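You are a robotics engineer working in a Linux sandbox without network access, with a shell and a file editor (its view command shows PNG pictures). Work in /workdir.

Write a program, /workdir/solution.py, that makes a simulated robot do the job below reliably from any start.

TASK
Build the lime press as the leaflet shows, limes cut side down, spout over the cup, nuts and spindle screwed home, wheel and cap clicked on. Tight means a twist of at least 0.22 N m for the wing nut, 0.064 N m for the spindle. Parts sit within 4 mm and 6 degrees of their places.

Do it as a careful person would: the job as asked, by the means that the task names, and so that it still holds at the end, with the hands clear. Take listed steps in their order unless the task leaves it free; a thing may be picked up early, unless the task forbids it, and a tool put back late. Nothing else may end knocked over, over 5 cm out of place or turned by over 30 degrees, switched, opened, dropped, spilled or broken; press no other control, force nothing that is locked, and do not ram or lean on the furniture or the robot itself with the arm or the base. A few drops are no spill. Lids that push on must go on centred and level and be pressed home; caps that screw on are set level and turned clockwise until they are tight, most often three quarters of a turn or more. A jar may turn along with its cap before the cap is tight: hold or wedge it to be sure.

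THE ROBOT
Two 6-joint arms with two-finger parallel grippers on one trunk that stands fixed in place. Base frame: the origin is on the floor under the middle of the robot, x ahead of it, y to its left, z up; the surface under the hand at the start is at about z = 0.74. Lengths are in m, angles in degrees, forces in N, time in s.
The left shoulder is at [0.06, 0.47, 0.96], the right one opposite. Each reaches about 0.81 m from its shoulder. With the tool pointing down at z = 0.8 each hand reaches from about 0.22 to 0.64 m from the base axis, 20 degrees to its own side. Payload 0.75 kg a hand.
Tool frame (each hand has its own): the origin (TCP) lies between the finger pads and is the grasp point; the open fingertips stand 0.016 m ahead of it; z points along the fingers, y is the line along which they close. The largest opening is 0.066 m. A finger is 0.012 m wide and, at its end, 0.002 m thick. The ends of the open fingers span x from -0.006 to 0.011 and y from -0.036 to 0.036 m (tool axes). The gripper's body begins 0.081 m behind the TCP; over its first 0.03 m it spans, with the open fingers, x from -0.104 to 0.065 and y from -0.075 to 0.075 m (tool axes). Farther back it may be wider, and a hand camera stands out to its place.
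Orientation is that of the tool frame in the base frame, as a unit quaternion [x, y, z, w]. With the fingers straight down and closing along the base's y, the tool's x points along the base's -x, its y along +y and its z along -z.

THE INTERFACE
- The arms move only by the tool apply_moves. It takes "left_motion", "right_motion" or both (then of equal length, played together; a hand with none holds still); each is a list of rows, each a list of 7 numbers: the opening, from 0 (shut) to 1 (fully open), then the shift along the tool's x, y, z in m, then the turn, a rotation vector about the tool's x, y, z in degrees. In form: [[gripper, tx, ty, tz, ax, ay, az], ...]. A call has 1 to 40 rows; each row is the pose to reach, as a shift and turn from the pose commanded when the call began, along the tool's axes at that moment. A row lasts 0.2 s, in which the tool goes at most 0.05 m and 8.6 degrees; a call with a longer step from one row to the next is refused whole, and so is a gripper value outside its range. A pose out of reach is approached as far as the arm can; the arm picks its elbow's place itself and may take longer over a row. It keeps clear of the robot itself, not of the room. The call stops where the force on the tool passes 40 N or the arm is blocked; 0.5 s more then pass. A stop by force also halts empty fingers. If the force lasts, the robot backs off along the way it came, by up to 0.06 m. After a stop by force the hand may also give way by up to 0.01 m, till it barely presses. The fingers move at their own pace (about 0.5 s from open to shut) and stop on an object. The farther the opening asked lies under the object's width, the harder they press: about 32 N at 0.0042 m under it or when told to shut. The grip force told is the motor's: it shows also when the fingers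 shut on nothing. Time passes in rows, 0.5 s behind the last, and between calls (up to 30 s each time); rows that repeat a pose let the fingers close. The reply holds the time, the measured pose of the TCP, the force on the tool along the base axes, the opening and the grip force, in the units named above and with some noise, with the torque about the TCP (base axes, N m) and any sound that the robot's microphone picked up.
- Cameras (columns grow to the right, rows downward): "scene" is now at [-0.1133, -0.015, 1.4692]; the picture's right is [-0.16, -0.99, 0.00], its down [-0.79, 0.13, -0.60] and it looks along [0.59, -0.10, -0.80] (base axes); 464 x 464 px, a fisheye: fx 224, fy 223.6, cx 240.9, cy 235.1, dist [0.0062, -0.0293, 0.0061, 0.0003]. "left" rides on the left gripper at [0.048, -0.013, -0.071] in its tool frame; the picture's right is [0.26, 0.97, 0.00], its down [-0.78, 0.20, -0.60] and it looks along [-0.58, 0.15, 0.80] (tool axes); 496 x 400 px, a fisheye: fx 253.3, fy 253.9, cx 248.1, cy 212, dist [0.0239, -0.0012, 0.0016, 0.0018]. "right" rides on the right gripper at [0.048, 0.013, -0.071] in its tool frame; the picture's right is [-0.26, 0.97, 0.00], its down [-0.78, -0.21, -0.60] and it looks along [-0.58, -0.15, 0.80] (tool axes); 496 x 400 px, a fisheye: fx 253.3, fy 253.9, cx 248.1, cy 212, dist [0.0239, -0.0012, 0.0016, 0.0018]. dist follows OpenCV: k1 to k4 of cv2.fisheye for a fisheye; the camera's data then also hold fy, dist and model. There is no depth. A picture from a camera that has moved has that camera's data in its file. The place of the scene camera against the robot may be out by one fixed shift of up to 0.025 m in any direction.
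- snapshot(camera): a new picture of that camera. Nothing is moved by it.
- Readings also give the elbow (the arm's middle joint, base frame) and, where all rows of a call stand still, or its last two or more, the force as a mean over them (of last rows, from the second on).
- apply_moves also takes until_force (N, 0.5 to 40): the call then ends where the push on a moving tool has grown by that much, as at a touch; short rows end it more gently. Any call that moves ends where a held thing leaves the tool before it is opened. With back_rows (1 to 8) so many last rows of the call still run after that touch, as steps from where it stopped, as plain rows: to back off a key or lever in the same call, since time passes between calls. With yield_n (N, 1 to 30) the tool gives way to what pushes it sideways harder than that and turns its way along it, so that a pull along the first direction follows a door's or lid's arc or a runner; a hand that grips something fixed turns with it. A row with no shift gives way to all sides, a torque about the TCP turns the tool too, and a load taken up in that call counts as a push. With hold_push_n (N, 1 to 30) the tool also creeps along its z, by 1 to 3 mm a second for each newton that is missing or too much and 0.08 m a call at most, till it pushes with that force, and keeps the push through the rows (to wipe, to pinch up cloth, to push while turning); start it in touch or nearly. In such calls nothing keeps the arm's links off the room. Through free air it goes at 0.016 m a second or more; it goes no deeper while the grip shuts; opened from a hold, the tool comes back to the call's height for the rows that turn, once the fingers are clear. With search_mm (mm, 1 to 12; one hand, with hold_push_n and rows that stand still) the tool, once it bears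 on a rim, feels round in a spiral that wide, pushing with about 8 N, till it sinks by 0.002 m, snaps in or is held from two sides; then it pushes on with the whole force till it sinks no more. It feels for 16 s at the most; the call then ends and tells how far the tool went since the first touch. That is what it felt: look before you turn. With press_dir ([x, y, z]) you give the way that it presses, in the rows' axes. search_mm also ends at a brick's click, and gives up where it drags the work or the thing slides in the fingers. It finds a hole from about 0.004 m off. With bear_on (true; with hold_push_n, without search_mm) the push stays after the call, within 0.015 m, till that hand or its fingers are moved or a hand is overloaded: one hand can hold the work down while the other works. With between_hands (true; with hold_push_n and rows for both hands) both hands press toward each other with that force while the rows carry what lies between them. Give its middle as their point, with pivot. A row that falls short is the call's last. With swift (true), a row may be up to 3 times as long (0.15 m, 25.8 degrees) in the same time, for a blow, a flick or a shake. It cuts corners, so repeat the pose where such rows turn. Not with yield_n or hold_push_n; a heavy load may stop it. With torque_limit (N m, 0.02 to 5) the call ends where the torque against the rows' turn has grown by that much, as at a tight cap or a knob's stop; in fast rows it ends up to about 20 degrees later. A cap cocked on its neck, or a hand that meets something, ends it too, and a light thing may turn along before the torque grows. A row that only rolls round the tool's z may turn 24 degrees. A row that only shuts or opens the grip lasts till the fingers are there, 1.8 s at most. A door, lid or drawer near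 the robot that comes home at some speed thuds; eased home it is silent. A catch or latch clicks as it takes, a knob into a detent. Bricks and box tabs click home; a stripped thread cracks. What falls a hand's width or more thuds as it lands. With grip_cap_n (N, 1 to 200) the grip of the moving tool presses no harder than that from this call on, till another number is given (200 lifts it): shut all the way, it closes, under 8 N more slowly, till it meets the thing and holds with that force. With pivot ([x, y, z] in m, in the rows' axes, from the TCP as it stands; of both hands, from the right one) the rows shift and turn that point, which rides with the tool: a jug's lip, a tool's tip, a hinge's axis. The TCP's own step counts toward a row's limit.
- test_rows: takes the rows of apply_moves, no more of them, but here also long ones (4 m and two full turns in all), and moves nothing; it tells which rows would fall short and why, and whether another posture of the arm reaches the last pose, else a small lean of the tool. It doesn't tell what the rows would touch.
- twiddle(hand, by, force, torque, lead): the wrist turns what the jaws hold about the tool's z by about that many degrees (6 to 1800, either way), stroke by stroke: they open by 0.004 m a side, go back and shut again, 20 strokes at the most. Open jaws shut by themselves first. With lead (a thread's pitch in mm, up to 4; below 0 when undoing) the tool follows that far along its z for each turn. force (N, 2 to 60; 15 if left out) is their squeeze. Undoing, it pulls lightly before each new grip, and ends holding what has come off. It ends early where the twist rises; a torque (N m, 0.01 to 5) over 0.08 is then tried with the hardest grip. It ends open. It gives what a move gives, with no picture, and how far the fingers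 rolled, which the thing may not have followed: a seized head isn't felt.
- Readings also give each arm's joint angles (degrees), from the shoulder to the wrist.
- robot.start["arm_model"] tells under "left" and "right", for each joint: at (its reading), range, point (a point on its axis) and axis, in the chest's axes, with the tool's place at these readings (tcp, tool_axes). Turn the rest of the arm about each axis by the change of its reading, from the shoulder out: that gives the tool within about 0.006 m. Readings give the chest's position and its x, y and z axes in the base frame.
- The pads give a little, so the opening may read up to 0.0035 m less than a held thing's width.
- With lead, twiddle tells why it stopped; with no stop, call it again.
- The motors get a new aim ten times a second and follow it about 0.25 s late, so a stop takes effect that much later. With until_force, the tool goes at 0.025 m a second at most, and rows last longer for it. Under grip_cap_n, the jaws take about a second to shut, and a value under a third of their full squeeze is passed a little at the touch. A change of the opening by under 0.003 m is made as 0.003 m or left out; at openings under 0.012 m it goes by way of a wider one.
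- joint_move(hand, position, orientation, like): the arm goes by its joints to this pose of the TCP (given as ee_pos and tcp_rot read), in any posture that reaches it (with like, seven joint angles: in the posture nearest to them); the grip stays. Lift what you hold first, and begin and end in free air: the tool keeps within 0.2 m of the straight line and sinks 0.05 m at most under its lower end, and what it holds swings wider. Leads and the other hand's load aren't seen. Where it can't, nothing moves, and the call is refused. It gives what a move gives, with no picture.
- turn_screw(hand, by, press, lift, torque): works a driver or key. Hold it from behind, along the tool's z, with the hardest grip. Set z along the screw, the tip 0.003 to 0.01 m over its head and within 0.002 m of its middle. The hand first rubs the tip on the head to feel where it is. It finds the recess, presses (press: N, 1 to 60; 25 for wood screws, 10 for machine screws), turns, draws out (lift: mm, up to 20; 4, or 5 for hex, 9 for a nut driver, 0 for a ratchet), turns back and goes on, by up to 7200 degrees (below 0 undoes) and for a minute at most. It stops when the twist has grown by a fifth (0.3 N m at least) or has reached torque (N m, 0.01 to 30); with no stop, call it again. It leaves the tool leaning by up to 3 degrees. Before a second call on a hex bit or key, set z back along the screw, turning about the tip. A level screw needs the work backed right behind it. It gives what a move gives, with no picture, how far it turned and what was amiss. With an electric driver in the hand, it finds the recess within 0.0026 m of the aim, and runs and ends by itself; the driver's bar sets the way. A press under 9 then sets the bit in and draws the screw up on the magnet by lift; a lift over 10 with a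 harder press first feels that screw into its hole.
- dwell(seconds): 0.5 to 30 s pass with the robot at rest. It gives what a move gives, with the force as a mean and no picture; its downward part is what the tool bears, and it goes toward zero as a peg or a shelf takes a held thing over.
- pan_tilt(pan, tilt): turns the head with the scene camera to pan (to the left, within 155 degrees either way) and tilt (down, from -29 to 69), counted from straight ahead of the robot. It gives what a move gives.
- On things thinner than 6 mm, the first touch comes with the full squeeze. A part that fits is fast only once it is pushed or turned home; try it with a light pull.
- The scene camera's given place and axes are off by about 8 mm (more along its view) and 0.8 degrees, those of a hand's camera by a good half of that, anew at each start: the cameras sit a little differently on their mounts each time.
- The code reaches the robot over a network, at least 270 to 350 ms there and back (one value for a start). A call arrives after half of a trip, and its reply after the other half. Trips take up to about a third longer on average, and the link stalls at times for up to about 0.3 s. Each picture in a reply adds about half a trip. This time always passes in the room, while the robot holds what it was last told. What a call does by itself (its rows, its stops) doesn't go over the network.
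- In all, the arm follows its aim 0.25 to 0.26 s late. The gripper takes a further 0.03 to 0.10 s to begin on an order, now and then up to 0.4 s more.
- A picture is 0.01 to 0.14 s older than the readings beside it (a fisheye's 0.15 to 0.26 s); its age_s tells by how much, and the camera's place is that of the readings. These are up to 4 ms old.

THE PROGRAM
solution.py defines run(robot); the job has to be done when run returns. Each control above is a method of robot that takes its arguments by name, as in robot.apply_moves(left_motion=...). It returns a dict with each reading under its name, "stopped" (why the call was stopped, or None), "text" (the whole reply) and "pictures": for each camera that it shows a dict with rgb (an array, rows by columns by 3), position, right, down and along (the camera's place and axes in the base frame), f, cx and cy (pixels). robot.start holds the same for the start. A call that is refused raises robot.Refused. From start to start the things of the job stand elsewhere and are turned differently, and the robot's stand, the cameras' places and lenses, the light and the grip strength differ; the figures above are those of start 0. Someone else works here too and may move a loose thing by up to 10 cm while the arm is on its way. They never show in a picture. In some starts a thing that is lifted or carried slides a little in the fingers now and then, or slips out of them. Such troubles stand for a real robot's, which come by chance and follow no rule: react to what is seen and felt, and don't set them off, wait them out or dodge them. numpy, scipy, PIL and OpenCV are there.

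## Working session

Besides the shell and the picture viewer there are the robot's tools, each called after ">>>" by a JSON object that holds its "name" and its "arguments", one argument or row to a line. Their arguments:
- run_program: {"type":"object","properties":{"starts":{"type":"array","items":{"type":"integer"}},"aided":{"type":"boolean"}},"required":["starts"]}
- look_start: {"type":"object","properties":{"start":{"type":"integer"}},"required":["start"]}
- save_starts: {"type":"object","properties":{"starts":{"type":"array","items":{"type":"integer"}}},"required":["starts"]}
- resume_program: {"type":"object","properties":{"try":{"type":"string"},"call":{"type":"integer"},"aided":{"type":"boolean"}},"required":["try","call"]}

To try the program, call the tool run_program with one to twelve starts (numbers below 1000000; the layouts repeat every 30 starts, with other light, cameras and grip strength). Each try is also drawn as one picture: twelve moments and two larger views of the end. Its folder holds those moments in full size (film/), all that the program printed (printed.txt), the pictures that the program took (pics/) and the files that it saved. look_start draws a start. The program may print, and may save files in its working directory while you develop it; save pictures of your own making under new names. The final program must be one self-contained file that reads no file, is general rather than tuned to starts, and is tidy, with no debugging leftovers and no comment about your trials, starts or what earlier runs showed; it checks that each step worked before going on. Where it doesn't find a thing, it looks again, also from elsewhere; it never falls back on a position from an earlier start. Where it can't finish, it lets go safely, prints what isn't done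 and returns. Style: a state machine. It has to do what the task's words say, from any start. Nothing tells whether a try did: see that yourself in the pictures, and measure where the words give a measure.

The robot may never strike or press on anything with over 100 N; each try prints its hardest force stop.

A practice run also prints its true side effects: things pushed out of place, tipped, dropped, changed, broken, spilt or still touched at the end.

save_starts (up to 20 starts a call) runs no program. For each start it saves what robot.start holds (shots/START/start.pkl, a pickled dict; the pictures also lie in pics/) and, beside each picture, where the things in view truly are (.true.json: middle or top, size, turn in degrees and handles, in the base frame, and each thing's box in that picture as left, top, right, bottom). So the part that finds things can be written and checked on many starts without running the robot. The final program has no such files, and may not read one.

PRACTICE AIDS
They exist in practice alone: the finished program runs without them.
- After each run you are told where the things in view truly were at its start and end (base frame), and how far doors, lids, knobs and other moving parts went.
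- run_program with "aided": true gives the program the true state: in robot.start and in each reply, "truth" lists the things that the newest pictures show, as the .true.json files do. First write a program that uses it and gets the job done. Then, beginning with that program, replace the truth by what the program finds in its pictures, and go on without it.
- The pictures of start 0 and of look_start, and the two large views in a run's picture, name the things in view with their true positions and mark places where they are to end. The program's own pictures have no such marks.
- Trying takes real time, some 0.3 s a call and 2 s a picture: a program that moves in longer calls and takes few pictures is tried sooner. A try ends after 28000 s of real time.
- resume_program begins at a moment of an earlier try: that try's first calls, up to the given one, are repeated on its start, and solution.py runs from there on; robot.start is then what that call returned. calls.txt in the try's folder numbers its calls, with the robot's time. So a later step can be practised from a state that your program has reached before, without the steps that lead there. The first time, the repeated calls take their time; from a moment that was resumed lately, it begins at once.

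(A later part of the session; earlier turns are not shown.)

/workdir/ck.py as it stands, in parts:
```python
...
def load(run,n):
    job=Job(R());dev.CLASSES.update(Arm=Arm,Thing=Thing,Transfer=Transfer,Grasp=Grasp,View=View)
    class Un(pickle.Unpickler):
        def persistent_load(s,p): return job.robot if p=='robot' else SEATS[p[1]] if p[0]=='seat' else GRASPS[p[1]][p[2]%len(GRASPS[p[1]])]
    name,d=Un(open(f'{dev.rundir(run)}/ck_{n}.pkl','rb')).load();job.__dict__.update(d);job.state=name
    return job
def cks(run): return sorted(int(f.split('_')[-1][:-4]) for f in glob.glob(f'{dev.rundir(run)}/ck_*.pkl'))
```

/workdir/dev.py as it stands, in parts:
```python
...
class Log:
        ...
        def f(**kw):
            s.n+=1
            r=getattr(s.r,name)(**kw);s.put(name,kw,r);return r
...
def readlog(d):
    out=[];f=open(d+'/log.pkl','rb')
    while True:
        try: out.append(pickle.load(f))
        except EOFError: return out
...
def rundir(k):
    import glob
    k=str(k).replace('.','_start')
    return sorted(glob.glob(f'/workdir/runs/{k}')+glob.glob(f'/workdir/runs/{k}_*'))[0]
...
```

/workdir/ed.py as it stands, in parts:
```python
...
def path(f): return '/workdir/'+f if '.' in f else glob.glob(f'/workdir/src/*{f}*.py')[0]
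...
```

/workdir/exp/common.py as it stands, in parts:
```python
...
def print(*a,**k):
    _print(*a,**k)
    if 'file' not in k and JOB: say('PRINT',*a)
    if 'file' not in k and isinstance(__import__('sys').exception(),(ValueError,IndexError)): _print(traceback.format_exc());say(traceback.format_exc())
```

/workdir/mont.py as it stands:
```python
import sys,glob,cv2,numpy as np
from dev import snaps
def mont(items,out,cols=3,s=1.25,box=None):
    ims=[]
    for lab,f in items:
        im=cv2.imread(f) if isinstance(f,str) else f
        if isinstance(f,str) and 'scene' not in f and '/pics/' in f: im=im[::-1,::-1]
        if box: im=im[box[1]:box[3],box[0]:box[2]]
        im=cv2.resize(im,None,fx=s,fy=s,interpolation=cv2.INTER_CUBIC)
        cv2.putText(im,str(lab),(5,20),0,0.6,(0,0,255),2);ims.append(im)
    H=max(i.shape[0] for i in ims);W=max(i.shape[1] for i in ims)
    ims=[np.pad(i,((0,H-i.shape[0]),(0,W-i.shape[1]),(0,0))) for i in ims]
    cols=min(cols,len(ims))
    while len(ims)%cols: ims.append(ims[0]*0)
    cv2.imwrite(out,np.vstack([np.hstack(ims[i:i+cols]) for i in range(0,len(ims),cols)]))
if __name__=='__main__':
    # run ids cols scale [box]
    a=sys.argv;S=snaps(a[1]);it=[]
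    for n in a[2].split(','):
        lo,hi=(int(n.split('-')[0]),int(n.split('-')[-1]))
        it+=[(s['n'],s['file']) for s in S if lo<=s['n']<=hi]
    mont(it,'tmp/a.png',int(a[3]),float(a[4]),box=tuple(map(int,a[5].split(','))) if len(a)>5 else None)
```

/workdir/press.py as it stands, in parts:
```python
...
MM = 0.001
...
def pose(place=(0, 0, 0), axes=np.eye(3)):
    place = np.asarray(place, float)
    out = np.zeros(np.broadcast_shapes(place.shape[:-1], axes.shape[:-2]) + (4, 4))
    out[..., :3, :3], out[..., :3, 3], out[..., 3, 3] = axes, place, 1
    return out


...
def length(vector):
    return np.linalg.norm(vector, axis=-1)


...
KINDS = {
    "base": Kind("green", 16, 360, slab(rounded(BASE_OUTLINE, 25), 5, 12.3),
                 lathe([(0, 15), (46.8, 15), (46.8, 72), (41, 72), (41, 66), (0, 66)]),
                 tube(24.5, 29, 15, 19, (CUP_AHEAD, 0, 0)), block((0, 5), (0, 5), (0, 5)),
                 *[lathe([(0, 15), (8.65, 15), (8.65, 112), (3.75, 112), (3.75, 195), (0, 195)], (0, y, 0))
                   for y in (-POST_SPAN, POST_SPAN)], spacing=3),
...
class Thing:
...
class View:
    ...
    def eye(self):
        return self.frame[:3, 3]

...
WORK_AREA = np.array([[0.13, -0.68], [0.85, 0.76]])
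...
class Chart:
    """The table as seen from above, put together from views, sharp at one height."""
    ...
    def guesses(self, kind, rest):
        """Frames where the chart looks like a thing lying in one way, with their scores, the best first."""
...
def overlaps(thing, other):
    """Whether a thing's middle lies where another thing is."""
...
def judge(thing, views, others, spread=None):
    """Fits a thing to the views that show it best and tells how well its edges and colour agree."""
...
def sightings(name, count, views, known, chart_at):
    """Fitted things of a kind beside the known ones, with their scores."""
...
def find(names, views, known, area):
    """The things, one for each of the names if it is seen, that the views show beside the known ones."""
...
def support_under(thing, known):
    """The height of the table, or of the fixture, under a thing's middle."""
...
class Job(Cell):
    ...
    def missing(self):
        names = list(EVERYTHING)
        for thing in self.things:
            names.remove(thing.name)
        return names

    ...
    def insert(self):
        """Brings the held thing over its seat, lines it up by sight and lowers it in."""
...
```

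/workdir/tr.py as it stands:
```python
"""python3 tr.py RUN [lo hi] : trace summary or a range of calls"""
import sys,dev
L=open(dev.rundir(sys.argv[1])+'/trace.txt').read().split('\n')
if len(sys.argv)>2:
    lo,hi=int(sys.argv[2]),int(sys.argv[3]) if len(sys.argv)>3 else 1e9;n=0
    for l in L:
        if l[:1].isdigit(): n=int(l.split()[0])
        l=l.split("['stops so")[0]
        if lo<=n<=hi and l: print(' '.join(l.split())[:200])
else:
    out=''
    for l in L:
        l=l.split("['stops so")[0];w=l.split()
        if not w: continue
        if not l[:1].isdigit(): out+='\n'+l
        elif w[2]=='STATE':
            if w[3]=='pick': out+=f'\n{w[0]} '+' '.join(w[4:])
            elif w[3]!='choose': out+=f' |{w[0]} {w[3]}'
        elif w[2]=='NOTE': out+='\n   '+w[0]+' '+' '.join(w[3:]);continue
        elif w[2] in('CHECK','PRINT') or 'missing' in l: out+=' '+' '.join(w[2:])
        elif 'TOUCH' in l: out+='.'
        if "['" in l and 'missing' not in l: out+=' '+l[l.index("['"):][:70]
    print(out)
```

```bash
cd /workdir; cat ck.py; cat off.py | head -50; cat exp/full.py | head -120
```

```text
"""load a checkpoint into a robot-less Job:  from ck import *; job=load('036',1074)"""
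import pickle,dev,press as P,numpy as np,glob
from press import *
np.set_printoptions(precision=3,suppress=True,linewidth=200)
class R:
    Refused=Exception
    start=pickle.load(open('/workdir/shots/0/start.pkl','rb'))
def load(run,n):
    job=Job(R());dev.CLASSES.update(Arm=Arm,Thing=Thing,Transfer=Transfer,Grasp=Grasp,View=View)
    class Un(pickle.Unpickler):
        def persistent_load(s,p): return job.robot if p=='robot' else SEATS[p[1]] if p[0]=='seat' else GRASPS[p[1]][p[2]%len(GRASPS[p[1]])]
    name,d=Un(open(f'{dev.rundir(run)}/ck_{n}.pkl','rb')).load();job.__dict__.update(d);job.state=name
    return job
def cks(run): return sorted(int(f.split('_')[-1][:-4]) for f in glob.glob(f'{dev.rundir(run)}/ck_*.pkl'))
"""offline replay helpers"""
import sys,pickle,glob,json,cv2,numpy as np
sys.path.insert(0,'/workdir')
import press as P
from dev import readlog,rundir,snaps
np.set_printoptions(precision=3,suppress=True,linewidth=170)
class Fake:
    def __init__(s,run):
        s.dir=rundir(run);s.log=readlog(s.dir);s.start=s.log[0][3]
        for c,p in s.start['pictures'].items(): p['rgb']=cv2.imread(f'{s.dir}/pics/000_{c}.png')[...,::-1]
def load(run,arms=None,lo=0,hi=1e9):
    f=None if arms else Fake(run)
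    arms=arms or [P.Arm(f,'left'),P.Arm(f,'right')];views=[]
    for s in snaps(run):
        if not lo<=s['n']<=hi: continue
        pic=dict(s['c']);pic['rgb']=cv2.imread(s['file'])[...,::-1]
        if s['cam']=='scene': v=P.View(pic)
        else:
            a=arms[s['cam']=='right'];a.take_reading(s['r']);v=P.View(pic,a)
        v.n=s['n'];views.append(v)
    return arms,views
def truth(start):
    out=[]
    for t in json.load(open(f'/workdir/shots/{start%30}/pics/000_scene.true.json')) if 0 else []: pass
    return out
import os
def calibrated(run,extra=None,hi=40):
    """arms and views of a survey run, calibration cached"""
    arms,views=load(run,hi=hi);f=f'/workdir/tmp/cal_{os.path.basename(rundir(run))}.pkl'
    if not os.path.exists(f):
        P.calibrate(arms,views);pickle.dump(([(a.offset,a.sag,a.mount) for a in arms],[v.frame for v in views]),open(f,'wb'))
    c,fr=pickle.load(open(f,'rb'))
    for a,(o,s,m) in zip(arms,c): a.offset,a.sag,a.mount=o,s,m
    for v,k in zip(views,fr): v.locate();v.frame=k
    return arms,views
def rect(v,o,ex,ey,w,h,s):
    """picture laid on the plane through o (centre), ex to the right, ey up; w,h in mm; s px/mm"""
    gx=(np.arange(int(w*s))+.5)/s-w/2;gy=h/2-(np.arange(int(h*s))+.5)/s
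    pts=np.array(o)+(gx[None,:,None]*np.array(ex)+gy[:,None,None]*np.array(ey))*1e-3
    return cv2.remap(np.ascontiguousarray(v.rgb[...,::-1]),v.pixels(pts).astype(np.float32),None,cv2.INTER_CUBIC)
def tile(ims,cols,out='/workdir/tmp/a.png'):
    H=max(i.shape[0] for i in ims);W=max(i.shape[1] for i in ims)
    ims=[np.pad(i,((0,H-i.shape[0]+2),(0,W-i.shape[1]+2),(0,0))) for i in ims];cols=min(cols,len(ims))
    while len(ims)%cols: ims.append(ims[0]*0)
    cv2.imwrite(out,np.vstack([np.hstack(ims[i:i+cols]) for i in range(0,len(ims),cols)]))
def label(im,t): cv2.putText(im,str(t),(4,16),0,0.5,(0,0,255),1,cv2.LINE_AA);return im
def things(start):
    seen={}
    for f in glob.glob(f'/workdir/shots/{start%30}/pics/*.true.json'):
        for t in json.load(open(f))['things']: seen[(t['name'],tuple(t['centre']))]=t
def run(robot):
    job,state,cfg=begin(robot)
    def stop(job,state):
        return state.__name__==cfg.get('at','insert') and job.transfer.thing.name==cfg.get('until') or job.troubles>cfg.get('troubles',99) or job.robot.n>cfg.get('calls',1e9)
    drive(job,state,stop)
    import resource
    print('clock',job.arms[0].reply['clock'],'calls',job.robot.n,'cpu',round(time.process_time()),'real',round(time.time()-T0),'MB',resource.getrusage(resource.RUSAGE_SELF).ru_maxrss//1024)
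```

```bash
cd /workdir; cat > /tmp/t15.py <<'E'
import sys; sys.path.insert(0,'/workdir')
from ck import *
import off
print([c for c in cks('043.54') if c>690])
job=load('043.54',704)
arms,views=off.load('043.54',job.arms,705,716)
area=np.array([[job.area[0, 0] - 0.03, WORK_AREA[0, 1]], WORK_AREA[1]])
tall=[t for t in job.things if t.name not in('rack','board')]
true=np.array([.494,-.293,.749])
for t in job.things:
    if not t.seat: print(t.name,t.middle,t.score)
for vs in (views[:2],views[2:]):
  for level in (3,11,16):
    c=Chart(vs,area,tall,level*MM)
    g=sorted(c.guesses(KINDS['washer'],np.eye(3)),key=lambda g:-g[0])
    print(level,[(i,round(s,2),f[:2,3]) for i,(s,f) in enumerate(g) if length(f[:2,3]-true[:2])<.02],[round(float(s),2) for s,f in g[:6]])
  th=Thing('washer',pose(true-.0015*Z));print(judge(th,vs,job.things),th.middle,[o.name for o in job.things if overlaps(th,o)],support_under(th,job.things))
E
python3 /tmp/t15.py
```

```text
[691, 701, 702, 704, 709, 717, 746, 776, 806, 836, 837]
base [0.438 0.188 0.838] 0.5194938858186693
leaflet [0.626 0.042 0.874] 0.43640084361797044
rack [ 0.522 -0.308  0.759] 0.38122375181584095
board [ 0.29  -0.37   0.743] 0.452715328110647
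wheel [ 0.588 -0.52   0.748] 0.659878933316029
cap [ 0.471 -0.514  0.749] 0.5674846207569042
spindle [ 0.588 -0.305  0.753] 0.40110276022008323
nut [ 0.697 -0.269  0.748] 0.36030469946889504
nut [ 0.538 -0.363  0.756] 0.4931372976122764
3 [(0, np.float32(0.84), array([ 0.49 , -0.298])), (200, np.float32(0.1), array([ 0.489, -0.277]))] [0.84, 0.62, 0.55, 0.44, 0.41, 0.4]
11 [(0, np.float32(0.87), array([ 0.49 , -0.301])), (159, np.float32(0.12), array([ 0.489, -0.278]))] [0.87, 0.62, 0.49, 0.44, 0.38, 0.37]
16 [(0, np.float32(0.87), array([ 0.49 , -0.301])), (175, np.float32(0.11), array([ 0.489, -0.278]))] [0.87, 0.6, 0.57, 0.46, 0.37, 0.36]
0.4961758850493159 [ 0.491 -0.299  0.75 ] [] 0.7473683592747855
3 [(0, np.float32(0.93), array([ 0.495, -0.304])), (40, np.float32(0.17), array([ 0.499, -0.277]))] [0.93, 0.53, 0.51, 0.45, 0.42, 0.34]
11 [(0, np.float32(0.9), array([ 0.49 , -0.299])), (53, np.float32(0.16), array([ 0.498, -0.275]))] [0.9, 0.44, 0.44, 0.4, 0.37, 0.36]
16 [(0, np.float32(0.91), array([ 0.487, -0.298])), (77, np.float32(0.14), array([ 0.499, -0.277]))] [0.91, 0.48, 0.43, 0.39, 0.38, 0.35]
0.5414041734182202 [ 0.491 -0.299  0.75 ] [] 0.7473683592747855
```

```bash
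cd /workdir; cat >> /tmp/t15.py <<'E'
print(job.missing(), job.area)
print([(t.name,t.middle,t.score) for t in find(job.missing(),views[:2],job.things,area)])
from functools import partial,lru_cache
print([(t.name,t.middle,t.score) for t in sightings('washer',1,views[:2],job.things,lru_cache(3)(partial(Chart, views[:2], area, tall)))])
c=Chart(views[:2],area,tall,16*MM)
g=sorted(c.guesses(KINDS['washer'],np.eye(3)),key=lambda g:-g[0])
th=Thing('washer',g[0][1]);print([o.name for o in job.things if overlaps(th,o)],support_under(th,job.things))
E
python3 /tmp/t15.py | tail -4
```

```text
 [ 0.76   0.67 ]]
[]
[('washer', array([ 0.541, -0.206,  0.755]), np.float64(0.08368883284081975)), ('washer', array([ 0.546, -0.26 ,  0.753]), np.float64(0.05522839517713405)), ('washer', array([ 0.509, -0.327,  0.755]), np.float64(0.05194378309441211)), ('washer', array([ 0.543, -0.314,  0.758]), np.float64(0.035498641911375396)), ('washer', array([ 0.49 , -0.301,  0.741]), np.float64(0.0)), ('washer', array([ 0.553, -0.19 ,  0.757]), np.float64(0.0))]
[] 0.74
```

```bash
cd /workdir; python3 tr.py 043.53 830 1075 | grep -E "STATE (pick|locate)|PRINT|missing|fit nut" | cut -c1-150 | head -40; python3 mont.py 043.53 829-845 4 0.9
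```

```text
834 2051s/1857 STATE locate
839 2079s/1877 [] missing ['nut']
850 2124s/1896 STATE locate
855 2149s/1917 [] missing ['nut']
885 2257s/1966 STATE locate
885 2257s/1983 [] missing []
885 2257s/1990 STATE pick right nut stage w34 lean114
888 2286s/2001 fit nut [888] 0.20 [ 1.5 -5.3 1.1] [-0.1 0. 0.1] 0.1s
890 2288s/2003 fit nut [888, 890] 0.16 [-0.1 2.5 0.5] [-1.9 -0. 2.8] 0.2s
890 2288s/2003 PRINT pick: the nut isn't where it should be
897 2318s/2014 STATE locate
897 2318s/2027 [] missing ['nut']
907 2365s/2045 STATE locate
907 2365s/2056 [] missing ['nut']
936 2476s/2104 STATE locate
941 2511s/2130 [] missing ['nut']
970 2615s/2177 STATE locate
970 2615s/2187 [('nut', np.float64(0.33))] missing []
970 2615s/2192 STATE pick right nut stage w38 lean123
973 2645s/2202 fit nut [973] 0.11 [ 2.2 -2.1 -1.5] [-0.5 -0. -0.7] 0.1s
974 2648s/2203 PRINT pick: the right arm was stopped: out of reach
975 2650s/2208 STATE pick left nut stage w38 lean123
979 2672s/2217 fit nut [979] 0.12 [ 8.1 6.7 -5.6] [-0.1 -0. -0.1] 0.1s
981 2676s/2219 fit nut [979, 981] 0.10 [-0.8 -2.3 0.4] [-17.2 -5.7 7. ] 0.2s
981 2676s/2219 PRINT pick: the nut isn't where it should be
987 2699s/2230 STATE locate
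992 2731s/2253 [] missing ['nut']
1004 2787s/2275 STATE locate
1004 2787s/2287 [] missing ['nut']
1034 2906s/2339 STATE locate
1039 2939s/2363 [] missing ['nut']
1069 3047s/2414 STATE locate
1074 3079s/2438 [] missing ['nut']
1075 3089s/2441 PRINT not done: nut, spindle, wheel, cap
1075 3089s/2441 PRINT clock 3064.3 calls 1075 cpu 451 real 2441 MB 437
```

View /workdir/tmp/a.png

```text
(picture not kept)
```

```bash
cd /workdir; python3 tr.py 043.49 624 645 | cut -c1-220; python3 tr.py 043.51 916 925 | cut -c1-200; python3 tr.py 043.48 673 700 | cut -c1-150
```

```text
624 1455s/1393 fit base [622, 624] 0.47 [-0. 0.2 0.1] [ 0. 0. -0.] 0.1s
624 1455s/1393 fit washer [622, 624] 0.50 [ 0.2 -0.1 0.1] [-0.1 -0.2 0. ] 0.1s
624 1455s/1393 CHECK washer [-0.1 -0.1 -0.1] [ 0.1 -0.2 0. ] True
624 1455s/1393 STATE choose
624 1455s/1397 STATE pick right nut stage w39 lean46
625 1464s/1399 l 15 [ 300. 400. 1030.] err [-1.7 0.9 -2.3] [-0.2 -0.6 0.1] F [ 6.3 -0.9 2.8] op65.7
626 1470s/1402 r 21 [ 233. -209.7 801.4] err [-0.4 -0.7 1.4] [0.3 0.3 0.3] F [-1.4 -1.9 4.6] op66.1
627 1470s/1403 fit nut [627] 0.39 [ 0.6 -0.2 0.3] [-13.2 0.1 -13.6] 0.1s
628 1471s/1404 r 3 [ 211.1 -230.8 786.4] err [ 8.5 8.4 -10. ] [-0. 0. -0.1] F [ 5.3 3.5 -5.8] op48.1 out of reach
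628 1471s/1404 PRINT pick: the right arm was stopped: out of reach
628 1471s/1404 STATE recover right nut stage w39 lean46
629 1473s/1404 r 4 [ 217.6 -225.4 829.5] err [ 2.2 -0. -2.5] [-0.3 -0.1 -0.1] F [ 2.2 2.8 -5.2] op48.1
629 1473s/1404 STATE choose
629 1473s/1410 STATE pick right nut stage w39 lean40
631 1488s/1415 r 35 [ 229.5 -206.5 800.4] err [ 0.5 0.8 -0.2] [0.2 0. 0.2] F [-3.8 -3.2 3.9] op66.1
632 1488s/1416 fit nut [632] 0.45 [1.4 0.5 0.2] [ 13.5 0.2 -13.4] 0.2s
633 1489s/1417 r 3 [ 209.1 -228.7 785.4] err [-11.6 -7.8 -11. ] [0. 0.1 0.2] F [ 3.9 2.5 -6.5] op52.9 out of reach
633 1489s/1417 PRINT pick: the right arm was stopped: out of reach
633 1489s/1417 STATE recover right nut stage w39 lean40
634 1491s/1417 r 4 [ 215.1 -223.8 831.4] err [-1.7 0.5 -1.2] [ 0.5 0.1 -0.9] F [ 4.2 2.7 -6.6] op52.9
634 1491s/1417 STATE choose
634 1491s/1424 STATE pick right nut stage w39 lean40
636 1500s/1428 r 10 [ 230.2 -208.3 799.6] err [ 1. -0.7 0. ] [-0.1 0.1 0. ] F [-4. -2.5 4. ] op66.1
637 1500s/1429 fit nut [637] 0.47 [ 0.4 -0.1 0.6] [ 12.2 0. -14.6] 0.1s
638 1502s/1429 r 4 [ 208.5 -229. 784.6] err [-11.7 -11.3 -9.4] [ 0.2 -0.2 0.1] F [ 5.5 2.9 -5.6] op48.1 out of reach
638 1502s/1429 PRINT pick: the right arm was stopped: out of reach
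638 1502s/1429 STATE recover right nut stage w39 lean40
639 1504s/1430 r 4 [ 216.4 -220.9 829.6] err [-0.7 1.1 -2.1] [ 0.2 0.4 -0.6] F [ 3.6 1.8 -6.2] op48.1
639 1504s/1430 STATE choose
639 1504s/1435 STATE pick right nut stage w39 lean40
641 1512s/1438 r 4 [ 231.6 -209.6 799.6] err [-0.1 -0.3 -0.6] [-0.2 -0.1 0.2] F [-2.8 -3.5 3.7] op66.1
642 1512s/1439 fit nut [642] 0.45 [0.3 0.1 0.8] [ 12.2 0. -14.6] 0.1s
643 1514s/1440 r 5 [ 209.7 -230.2 784.6] err [-13.3 -9.3 -11.1] [ 0.2 -0.1 0.1] F [ 5.4 3.1 -6.1] op48.1 out of reach
643 1514s/1440 PRINT pick: the right arm was stopped: out of reach
643 1514s/1440 STATE recover right nut stage w39 lean40
644 1516s/1441 r 4 [ 216.3 -223.7 831.9] err [ 0. 0.8 -0.9] [ 0.5 0.4 -0.4] F [ 5. 3.1 -6. ] op48.1
644 1516s/1441 STATE choose
644 1516s/1449 STATE pick right nut stage w34 lean66
916 2203s/1897 fit base [913, 916] 0.41 [0.1 0.5 0. ] [-0. -0. -0.2] 0.2s
916 2203s/1897 fit spindle [913, 916] 0.46 [1. 1.3 0.1] [ 0.1 -0.3 0. ] 0.2s
916 2203s/1897 CHECK spindle [ 1.4 -0.4 -0.1] [ -0.4 0.1 -106.3] True
916 2203s/1897 STATE choose
916 2203s/1898 STATE pick right wheel stage w56 lean10
917 2208s/1900 l 12 [ 300. 400. 1030.] err [-0.1 0.6 -1.6] [ 0.1 -0.1 -0.2] F [ 4.8 -1.8 3.3] op65.7
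918 2215s/1902 r 23 [ 643.8 -419.5 801.6] err [-0.6 -0.4 0. ] [-0.2 0.1 -0.2] F [ 0.5 -0.6 2.4] op65.7
919 2215s/1903 fit wheel [919] 0.54 [-0.1 0.5 -3.9] [ 2.5 13.1 -0.4] 0.1s
920 2218s/1904 r 5 [ 648.7 -389.7 786.6] err [0.7 0.3 0.1] [-0.4 -0. -0.2] F [ 1.6 -0.6 3.1] op65.7
921 2218s/1906 fit wheel [919, 921] 0.57 [ 0.2 -0.1 -0.3] [ 0.1 0.5 -0. ] 0.1s
921 2218s/1906 PRINT pick: the right arm can't reach
921 2218s/1906 STATE recover right wheel stage w56 lean10
922 2220s/1906 r 4 [ 648.1 -389.3 816.4] err [0.4 0.2 3.2] [-0. 0.1 -0.2] F [ 5.8 0.5 -5.7] op65.7
922 2220s/1906 STATE choose
922 2220s/1908 STATE pick right wheel stage w56 lean20
923 2224s/1909 r 7 [ 640. -360.9 805. ] err [1.5 1. 0.8] [-0.2 0.2 -0. ] F [-1.8 0.4 1.6] op65.7
924 2224s/1910 fit wheel [924] 0.57 [ 0.3 -0.3 0.3] [-4.1 12.9 1.5] 0.1s
925 2227s/1911 r 4 [ 646.3 -390. 790. ] err [ 0.9 -2.3 0.7] [0.1 0. 0.2] F [-0.5 0.6 2.7] op65.7
673 1624s/1483 fit nut [673] 0.36 [-0.9 0.4 0. ] [ 0.2 -0.4 2.8] 0.1s
673 1624s/1483 STATE choose
673 1624s/1489 STATE pick right nut stage w39 lean46
674 1636s/1493 r 23 [345.7 -33.5 793.3] err [-1.1 1.9 0.6] [-0.1 -0.1 -0.2] F [ 0.2 -1.7 1.6] op65.8
675 1636s/1494 fit nut [675] 0.33 [-0.2 0.3 -0.6] [13.6 0.1 13.3] 0.1s
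676 1639s/1495 r 4 [319.5 -47.5 778.3] err [ 1. 1.8 -0. ] [-0.1 0.2 -0.1] F [ 0.9 -0.5 1.7] op52.8
677 1639s/1496 fit nut [675, 677] 0.33 [ 0.3 0.1 -0.4] [ 0.5 -0. -0.5] 0.2s
678 1641s/1496 r 2 [319.8 -47.4 773.9] err [ 0.5 -1.2 0.3] [0.1 0.1 0.1] F [-5.1 -4.9 3.8] op52.8
679 1643s/1497 r 5 [319.8 -47.4 756. ] err [ 0.2 -1.3 0.8] [0.3 0.2 0.1] F [-5.1 -5.3 3.7] op52.8
680 1644s/1498 r 1 [319.8 -47.4 756. ] err [0.3 0.2 0.1] [-0.1 -0. -0.4] F [ 2.7 1.5 -6.2] op52.8
681 1646s/1498 r 3 TOUCH [319.8 -47.4 752. ] err [ 1.3 1.3 -0.9] [-0.4 0. 0.1] F [-4.5 -5.3 4.8] op52.9
682 1648s/1499 r open 0.0 -> 13.7 sq33 moved [ 0.1 -0. -0. ]
682 1648s/1499 PRINT pick: the nut isn't gripped
682 1648s/1499 STATE recover right nut stage w39 lean46
683 1650s/1500 r open 20.7 -> 20.8 sq0 moved [-0.1 -0. -0.1]
684 1652s/1501 r 4 [320.8 -46.7 783.6] err [-1.2 -0.3 -0.2] [0.2 0.1 0.4] F [ 5.3 5.9 -6.6] op20.6
684 1652s/1501 STATE choose
684 1652s/1501 STATE search
685 1658s/1504 r 25 [321.1 -49.6 877.7] err [ 0.7 0.5 -1. ] [-0.1 0. 0.3] F [-5. -9.2 -0.4] op65.6
687 1665s/1507 r 23 [ 300. -400. 1030.] err [-0.9 -1.6 -1.2] [ 0.1 -0.5 -0. ] F [6.8 2.3 2.5] op65.6
688 1671s/1509 l 23 [299.8 9.3 874.4] err [-0.8 0.3 0.4] [-0.2 0.1 0. ] F [ 0.7 -0.9 3.6] op65.5
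689 1671s/1510 STATE locate
690 1688s/1526 l 25 [ 300. 400. 1030.] err [-0.9 -0.7 -1.7] [ 0.2 -0.6 -0.1] F [ 5. -1.7 1.3] op65.5
691 1695s/1529 r 27 [ 765.5 -424.8 803.9] err [2.3 0.9 1.1] [-0.2 0.2 0.2] F [-11.7 -1.1 2.8] op65.6
693 1699s/1531 r 12 [ 719.7 -504.5 857.5] err [ 4.4 -1.4 1.4] [-0.1 0.4 0.5] F [14.5 -2. -4.4] op65.6
694 1699s/1533 [('rack', np.float64(0.32))] missing ['nut']
694 1699s/1533 STATE choose
694 1699s/1533 STATE search
695 1707s/1536 r 23 [419. -74.1 870.9] err [2. 2. 0.2] [ 0.1 0.2 -0.1] F [ 6.2 6.4 -1.8] op65.6
697 1713s/1538 r 23 [ 300. -400. 1030.] err [-1.2 0.1 -1.6] [-0.1 -0.5 0.1] F [5.8 3.1 2.4] op65.6
698 1719s/1541 l 18 [299.8 139.3 874.4] err [0.4 0.6 2.4] [-0. -0.1 -0.1] F [ 1.1 -2. 3.1] op65.5
700 1725s/1544 l 19 [ 300. 400. 1030.] err [ 2.3 -0.3 -0.2] [ 0. -0.1 0. ] F [ 6.1 -1.1 1.9] op65.5
```

```bash
cd /workdir; for d in runs/03[0-8]* runs/04*; do [ -f $d/trace.txt ] && grep -E "PRINT.*(slipped|isn't where|shifted in)" $d/trace.txt | awk -v d=${d#runs/} '{printf "%s %s: ",d,$1; for(i=4;i<=8;i++) printf "%s ",$i; print ""}'; done | cut -c1-70; ls -d runs/03[0-8]* runs/04* | wc -l; python3 tr.py 043.54 440 480 | grep -E "CHECK|STATE|HELD|TOUCH" | cut -c1-140;  grep -E "CHECK (plate|lime)" runs/043_start54/trace.txt
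```

```text
030_start33 363: pick: the lime isn't where 
031_start47 82: pick: the pan isn't where 
031_start47 939: pick: the spindle isn't where 
031_start47 1069: check: the wheel isn't where 
033_start46 97: put_down: the spindle isn't where 
033_start46 600: pick: the washer isn't where 
033_start46 726: put_down: the nut isn't where 
034_start50 220: choose: the pan isn't where 
034_start50 479: put_down: the sleeve has slipped 
034_start50 556: insert: the sleeve has slipped 
034_start50 713: pick: the washer isn't where 
036_start59 764: put_down: the nut isn't where 
036_start59 795: put_down: the nut has slipped 
037_start89 115: pick: the cap isn't where 
038_start38 779: pick: the nut isn't where 
038_start38 790: pick: the nut isn't where 
038_start38 888: put_down: the nut isn't where 
038_start38 1046: pick: the spindle isn't where 
038_start38 1068: pick: the spindle isn't where 
041_start0 52: put_down: the pan has slipped 
042_start31 158: pick: the pan isn't where 
042_start31 676: pick: the nut isn't where 
042_start31 813: pick: the nut isn't where 
042_start32 999: pick: the spindle isn't where 
042_start32 1022: put_down: the spindle isn't where 
042_start34 873: put_down: the spindle isn't where 
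042_start35 340: insert: the plate has slipped 
042_start35 360: pick: the plate has slipped 
042_start35 664: pick: the nut isn't where 
042_start35 685: pick: the nut isn't where 
042_start35 783: pick: the nut isn't where 
042_start36 259: pick: the sieve has slipped 
042_start36 432: pick: the plate isn't where 
042_start36 614: pick: the washer has slipped 
042_start36 766: pick: the nut isn't where 
042_start36 870: put_down: the nut has slipped 
042_start37 422: pick: the sleeve isn't where 
042_start39 351: pick: the plate isn't where 
042_start39 652: pick: the nut isn't where 
042_start39 691: pick: the nut isn't where 
042_start39 789: pick: the nut isn't where 
042_start39 906: pick: the spindle has slipped 
042_start41 741: pick: the nut isn't where 
042_start41 766: pick: the nut isn't where 
043_start42 945: pick: the nut has slipped 
043_start43 580: put_down: the crossbar has slipped 
043_start49 342: put_down: the sleeve has slipped 
043_start49 361: put_down: the sleeve has slipped 
043_start52 218: pick: the sieve isn't where 
043_start53 224: pick: the lime isn't where 
043_start53 518: pick: the washer has slipped 
043_start53 727: put_down: the nut has slipped 
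043_start53 890: pick: the nut isn't where 
043_start53 981: pick: the nut isn't where 
043_start54 702: put_down: the washer has slipped 
37
440 1054s/1101 l 4 TOUCH [441.1 183.1 879.9] err [-1.3 0.4 -2.1] [-0.1 -0.2 -0.2] F [ 1.7 -1.2 6.5] op23.1
442 1057s/1104 STATE check left plate seat w23 lean0
446 1063s/1109 CHECK plate [ 3. -1.2 0.9] [ 0.1 -0.2 0. ] False
446 1063s/1109 STATE choose
446 1063s/1114 STATE pick left plate seat w23 lean0
453 1079s/1123 l 3 TOUCH [442. 182.7 881.5] err [ 0.5 -0.1 0.9] [-0.1 0.1 -0.2] F [-1.7 1.1 1.6] op36.9
455 1082s/1126 STATE insert left plate seat w23 lean0
457 1085s/1128 fit HELD plate [457] 0.54 [ 0.4 -0.1 0.5] [ 0. -0.3 -0. ] 0.1s
459 1088s/1131 fit HELD plate [459] 0.47 [0.6 0. 0.4] [ 0.3 -0.5 0. ] 0.1s
462 1094s/1134 l 5 TOUCH [441. 183. 894.1] err [-0.5 0. 0.5] [-0.1 0. -0.2] F [ 0.9 -1.2 1. ] op23.1
463 1094s/1136 fit HELD plate [463] 0.52 [ 0.8 -0.1 -0.7] [-0. -1.9 -0. ] 0.1s
464 1097s/1137 l 4 TOUCH [441. 183. 878.7] err [-0.9 -0.2 -1.8] [-0.1 -0.2 -0.2] F [ 0.2 -0.6 5.5] op23.1
466 1102s/1140 STATE check left plate seat w23 lean0
470 1107s/1144 CHECK plate [ 3.3 -1.5 0.8] [ 0. -0.1 -0. ] True
470 1107s/1144 STATE choose
470 1107s/1144 STATE check left pan seat None
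474 1116s/1152 CHECK pan [-0.4 1.4 0.7] [0.5 0.8 0.3] True
474 1116s/1152 STATE choose
474 1116s/1152 STATE centre
478 1129s/1159 STATE nudge left ring seat w4 lean0
283 715s/879 CHECK lime [-0.1 -1.2 -0.2] [ 0.3 -0.  -0. ] True
325 816s/942 CHECK lime [ 5.4 -1.3  0.6] [ 0. -0.  0.] False
349 858s/974 CHECK lime [1.7 0.5 0.5] [-0.   0.2  0. ] True
392 960s/1037 CHECK lime [ 2.5 -2.   0.7] [ 0.2 -0.1  0. ] True
416 1011s/1070 CHECK plate [ 2.6 -1.8  0.9] [ 0.  -0.2  0. ] False
446 1063s/1109 CHECK plate [ 3.  -1.2  0.9] [ 0.1 -0.2  0. ] False
470 1107s/1144 CHECK plate [ 3.3 -1.5  0.8] [ 0.  -0.1 -0. ] True
```

```bash
cd /workdir; for s in 42 43 45 48 49 51 52 53 54 56; do echo "== $s" $(grep -E "CHECK (pan|ring|sieve|lime|plate)" runs/043_start$s/trace.txt | sed -E 's/.*CHECK ([a-z]+) \[ *([-0-9.]+) +([-0-9.]+) +[-0-9. ]+\].* (T|F).*/\1(\2,\3)\4/; s/T$//'); done; python3 tr.py 043.54 | grep -E "ring|sieve" | head -20 | cut -c1-150
```

```text
== 42 pan(1.6,-0.1) ring(1.,1.6) sieve(-0.9,1.3) pan(1.3,0.2) lime(-1.,0.1) lime(-1.1,1.1) lime(-3.9,-0.8)F lime(1.6,-2.1) plate(-0.1,1.4) pan(1.6,0.2)
== 43 pan(1.5,0.4) ring(2.3,-1.5) sieve(-1.1,-1.5) pan(1.4,0.1) lime(-3.2,-0.5) lime(-0.8,-1.2) lime(0.3,-1.7) plate(-2.3,-1.) pan(1.4,0.3)
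== 45 pan(0.8,1.) ring(0.6,-1.2) sieve(2.2,-0.2) pan(0.4,0.7) lime(2.3,2.3) lime(0.6,-1.2) lime(-1.7,-0.6) plate(2.,1.4) pan(1.,0.6)
== 48 pan(1.4,0.2) ring(0.7,-0.2) sieve(0.3,-1.1) pan(1.2,-0.2) lime(-1.3,-0.2) lime(0.4,-1.7) lime(-1.,0.4) plate(0.4,-0.6) pan(1.1,-0.1)
== 49 pan(0.5,0.8) ring(-0.2,1.1) sieve(-1.,-0.1) pan(0.4,0.9) lime(-0.3,-0.) lime(0.6,1.2) lime(-0.,0.3) plate(0.5,-1.1) pan(0.4,0.9)
== 51 pan(-0.3,-0.8) ring(-0.5,0.2) sieve(0.2,0.1) pan(-0.6,-0.9) lime(0.1,-0.2) lime(-0.3,-0.4) lime(1.,0.) plate(0.6,0.1) pan(-0.7,-0.9)
== 52 pan(-0.4,0.8) ring(0.9,0.9) pan(-0.4,0.8) sieve(-0.4,-2.3) pan(-0.5,0.7) lime(-0.1,-1.) lime(1.3,-1.3) lime(-1.,-0.6) plate(2.6,-1.2)F plate(1.4,-1.7) pan(-0.4,0.6)
== 53 pan(0.1,0.5) ring(0.9,-0.6) sieve(-0.3,-0.2) pan(0.4,0.7) pan(0.5,0.5) lime(-1.1,-0.1) lime(0.2,-1.2) lime(-0.1,0.4) plate(0.,-1.2) pan(0.5,0.5)
== 54 pan(0.1,0.8) ring(0.7,2.) sieve(2.7,-0.2) pan(-0.1,0.6) lime(-0.1,-1.2) lime(5.4,-1.3)F lime(1.7,0.5) lime(2.5,-2.) plate(2.6,-1.8)F plate(3.,-1.2)F plate(3.3,-1.5) pan(-0.4,1.4)
== 56 pan(1.5,-0.9) ring(0.1,-1.2) sieve(0.5,0.9) pan(1.3,-0.9) lime(-3.,1.2) lime(0.5,-0.9) lime(0.9,2.6) plate(-1.4,0.8) pan(1.3,-0.9)
188 left ring seat w4 lean0. |198 insert.. |209 check CHECK ring [0.7 2. 0.1] [-0.1 0. -0. ] True
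213 left sieve seat w11 lean0. |222 insert.. |233 check CHECK sieve [ 2.7 -0.2 -1.2] [-0.3 0.1 0. ] True |237 check CHECK pan [-0.1 0.6 0.2] [-0.2 0. 
```

```bash
cd /workdir; python3 - <<'E'
from dev import *
L=readlog(rundir('043.49'))
for e in L:
    if e[0] in (628,633): print(e[1],str(e[2])[:300]);print(e[3]['text'][:600]);print(e[3]['right_joint angles'])
E
python3 tr.py 043.49 644 662 | cut -c1-150; python3 mont.py 043.49 627,632,650 3 0.9; grep -l "out of reach" runs/0[34]*/trace.txt
```

```text
apply_moves {'right_motion': [[0.7323232323232323, 0.0024198798221512496, -0.01546803169235543, -0.003731328170620829, -0.6657276822307583, -0.10744835958253028, -0.36495227702931415], [0.7323232323232323, 0.0019092929905262235, -0.030517198283516057, -0.003101784047929712, -0.7369557143392041, -0.1897089940002
clock: 1471.3
left_ee_pos: [0.2973, 0.4016, 1.0313]
left_tcp_rot: [0.015, 1.0, -0.006, -0.007]
left_contact_force: [2.7, -1.1, 1.3]
left_moment: [0.12, 0.15, -0.02]
left_opening: 0.0657
left_grip_force: 0.0
left_joint angles: [15.4, -20.5, 0.0, 116.4, 0.9, 84.7, 13.5]
left_elbow: [0.012, 0.4831, 1.2619]
right_ee_pos: [0.2128, -0.2284, 0.7958]
right_tcp_rot: [0.353, 0.863, 0.12, -0.341]
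right_contact_force: [5.3, 3.5, -5.8]
right_moment: [0.02, 0.2, 0.15]
right_opening: 0.0481
right_grip_force: 0.0
right_joint angles: [31.0, 22.2, 0.0, 132.7, 52.4, 54.3, 32.6]
right_elbow: [0.204, -0.383, 1.214
[31.0, 22.2, 0.0, 132.7, 52.4, 54.3, 32.6]
apply_moves {'right_motion': [[0.803030303030303, -0.0035558457802554733, 0.016763088754647236, -0.00341554671841493, 0.4434186150218386, 0.1683169398472998, -0.4868970618257141], [0.803030303030303, -0.00290198874551012, 0.03172152792666611, -0.002961771460992191, 0.2715991726901818, 0.11225037814769633, -0.58
clock: 1489.3
left_ee_pos: [0.2966, 0.4019, 1.0311]
left_tcp_rot: [0.015, 1.0, -0.006, -0.006]
left_contact_force: [2.4, 0.3, 0.5]
left_moment: [0.03, 0.08, -0.01]
left_opening: 0.0657
left_grip_force: 0.1
left_joint angles: [15.3, -20.7, 0.0, 116.6, 0.9, 84.7, 13.5]
left_elbow: [0.012, 0.4831, 1.2619]
right_ee_pos: [0.2095, -0.227, 0.7975]
right_tcp_rot: [0.845, -0.343, -0.388, -0.132]
right_contact_force: [3.9, 2.5, -6.5]
right_moment: [0.13, 0.22, 0.03]
right_opening: 0.0529
right_grip_force: 0.2
right_joint angles: [29.0, 25.2, 0.0, 131.6, 54.7, 59.3, -151.3]
right_elbow: [0.2191, -0.382, 
[29.0, 25.2, 0.0, 131.6, 54.7, 59.3, -151.3]
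644 1516s/1441 r 4 [ 216.3 -223.7 831.9] err [ 0. 0.8 -0.9] [ 0.5 0.4 -0.4] F [ 5. 3.1 -6. ] op48.1
644 1516s/1441 STATE choose
644 1516s/1449 STATE pick right nut stage w34 lean66
646 1530s/1454 r 31 [ 206.3 -254.8 802.4] err [ 0.1 -0.5 1.5] [ 0.1 0.4 -0. ] F [-0.1 0.3 3.6] op66.1
647 1530s/1454 fit nut [647] 0.35 [0.6 0.2 0.2] [-10.7 -13.4 -8.2] 0.1s
648 1533s/1455 r 4 [ 206. -224.7 787.4] err [-0.9 0.8 -1.8] [-0.3 -0.3 -0.1] F [-0.5 -3.1 3.1] op48.1
649 1533s/1457 fit nut [647, 649] 0.39 [ 0.3 0.3 -0.2] [ 0.4 0. -0.6] 0.2s
650 1535s/1457 r 2 [ 206. -224.2 782.7] err [ 0.7 -0. -0.1] [-0.2 -0.1 -0.1] F [-3. -3.3 3.5] op48.1
651 1537s/1458 r 5 [ 206. -224.2 764.5] err [-0. -0.4 1.1] [ 0. -0. 0.2] F [-3.9 -4.2 3.6] op48.1
652 1539s/1458 r 2 TOUCH [ 206. -224.2 760.5] err [ 1.1 -0.5 -0.3] [ 0.1 -0.1 0.1] F [-2.5 -3.8 5.4] op48.1
653 1541s/1460 r open 0.0 -> 31.7 sq33 moved [-0.7 0.9 -0.2]
654 1542s/1461 r 4 [ 206. -223.8 786.1] err [0.2 0.8 0.3] [ 0. 0.2 -0.2] F [ 4. 4. -6.] op31.7
654 1542s/1461 STATE put_down right nut stage w34 lean66
655 1548s/1464 r 19 [ 331.2 -170.3 778.4] err [-0. -0.6 -2.5] [ 0.2 -0.3 0.1] F [-2.3 -4.8 3.1] op31.7
656 1548s/1465 fit HELD nut [656] 0.33 [-0.4 1.1 0.4] [ 0.8 0. -0.7] 0.1s
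657 1550s/1467 r 5 [ 332.3 -170.7 760. ] err [ 0.7 -0.2 -0.7] [ 0.1 0.2 -0.1] F [-3.6 -5.3 2.3] op31.7
658 1552s/1468 r 5 TOUCH [ 332.3 -170.7 752.5] err [-0.3 -0.7 -1.3] [0.1 0.1 0.1] F [-6. -8.6 5.7] op31.7
659 1554s/1468 r open 40.6 -> 40.9 sq0 moved [-0.1 -0.5 -0. ]
660 1556s/1469 r 5 [ 333.8 -170. 793.3] err [0.5 0.3 0.6] [-0.1 0.1 -0.2] F [ 6. 8.2 -4.9] op40.7
661 1556s/1470 fit nut [661] 0.31 [-1. -0.9 -0.8] [-0.9 0. 1.1] 0.1s
661 1556s/1470 STATE choose
661 1556s/1475 STATE pick right nut stage w39 lean55
662 1565s/1478 r 13 [ 354.2 -193.4 795. ] err [ 0. -0.6 -1. ] [ 0. -0. 0.1] F [ 0.9 -0.1 3.1] op65.7
runs/043_start49/trace.txt
runs/043_start53/trace.txt
```

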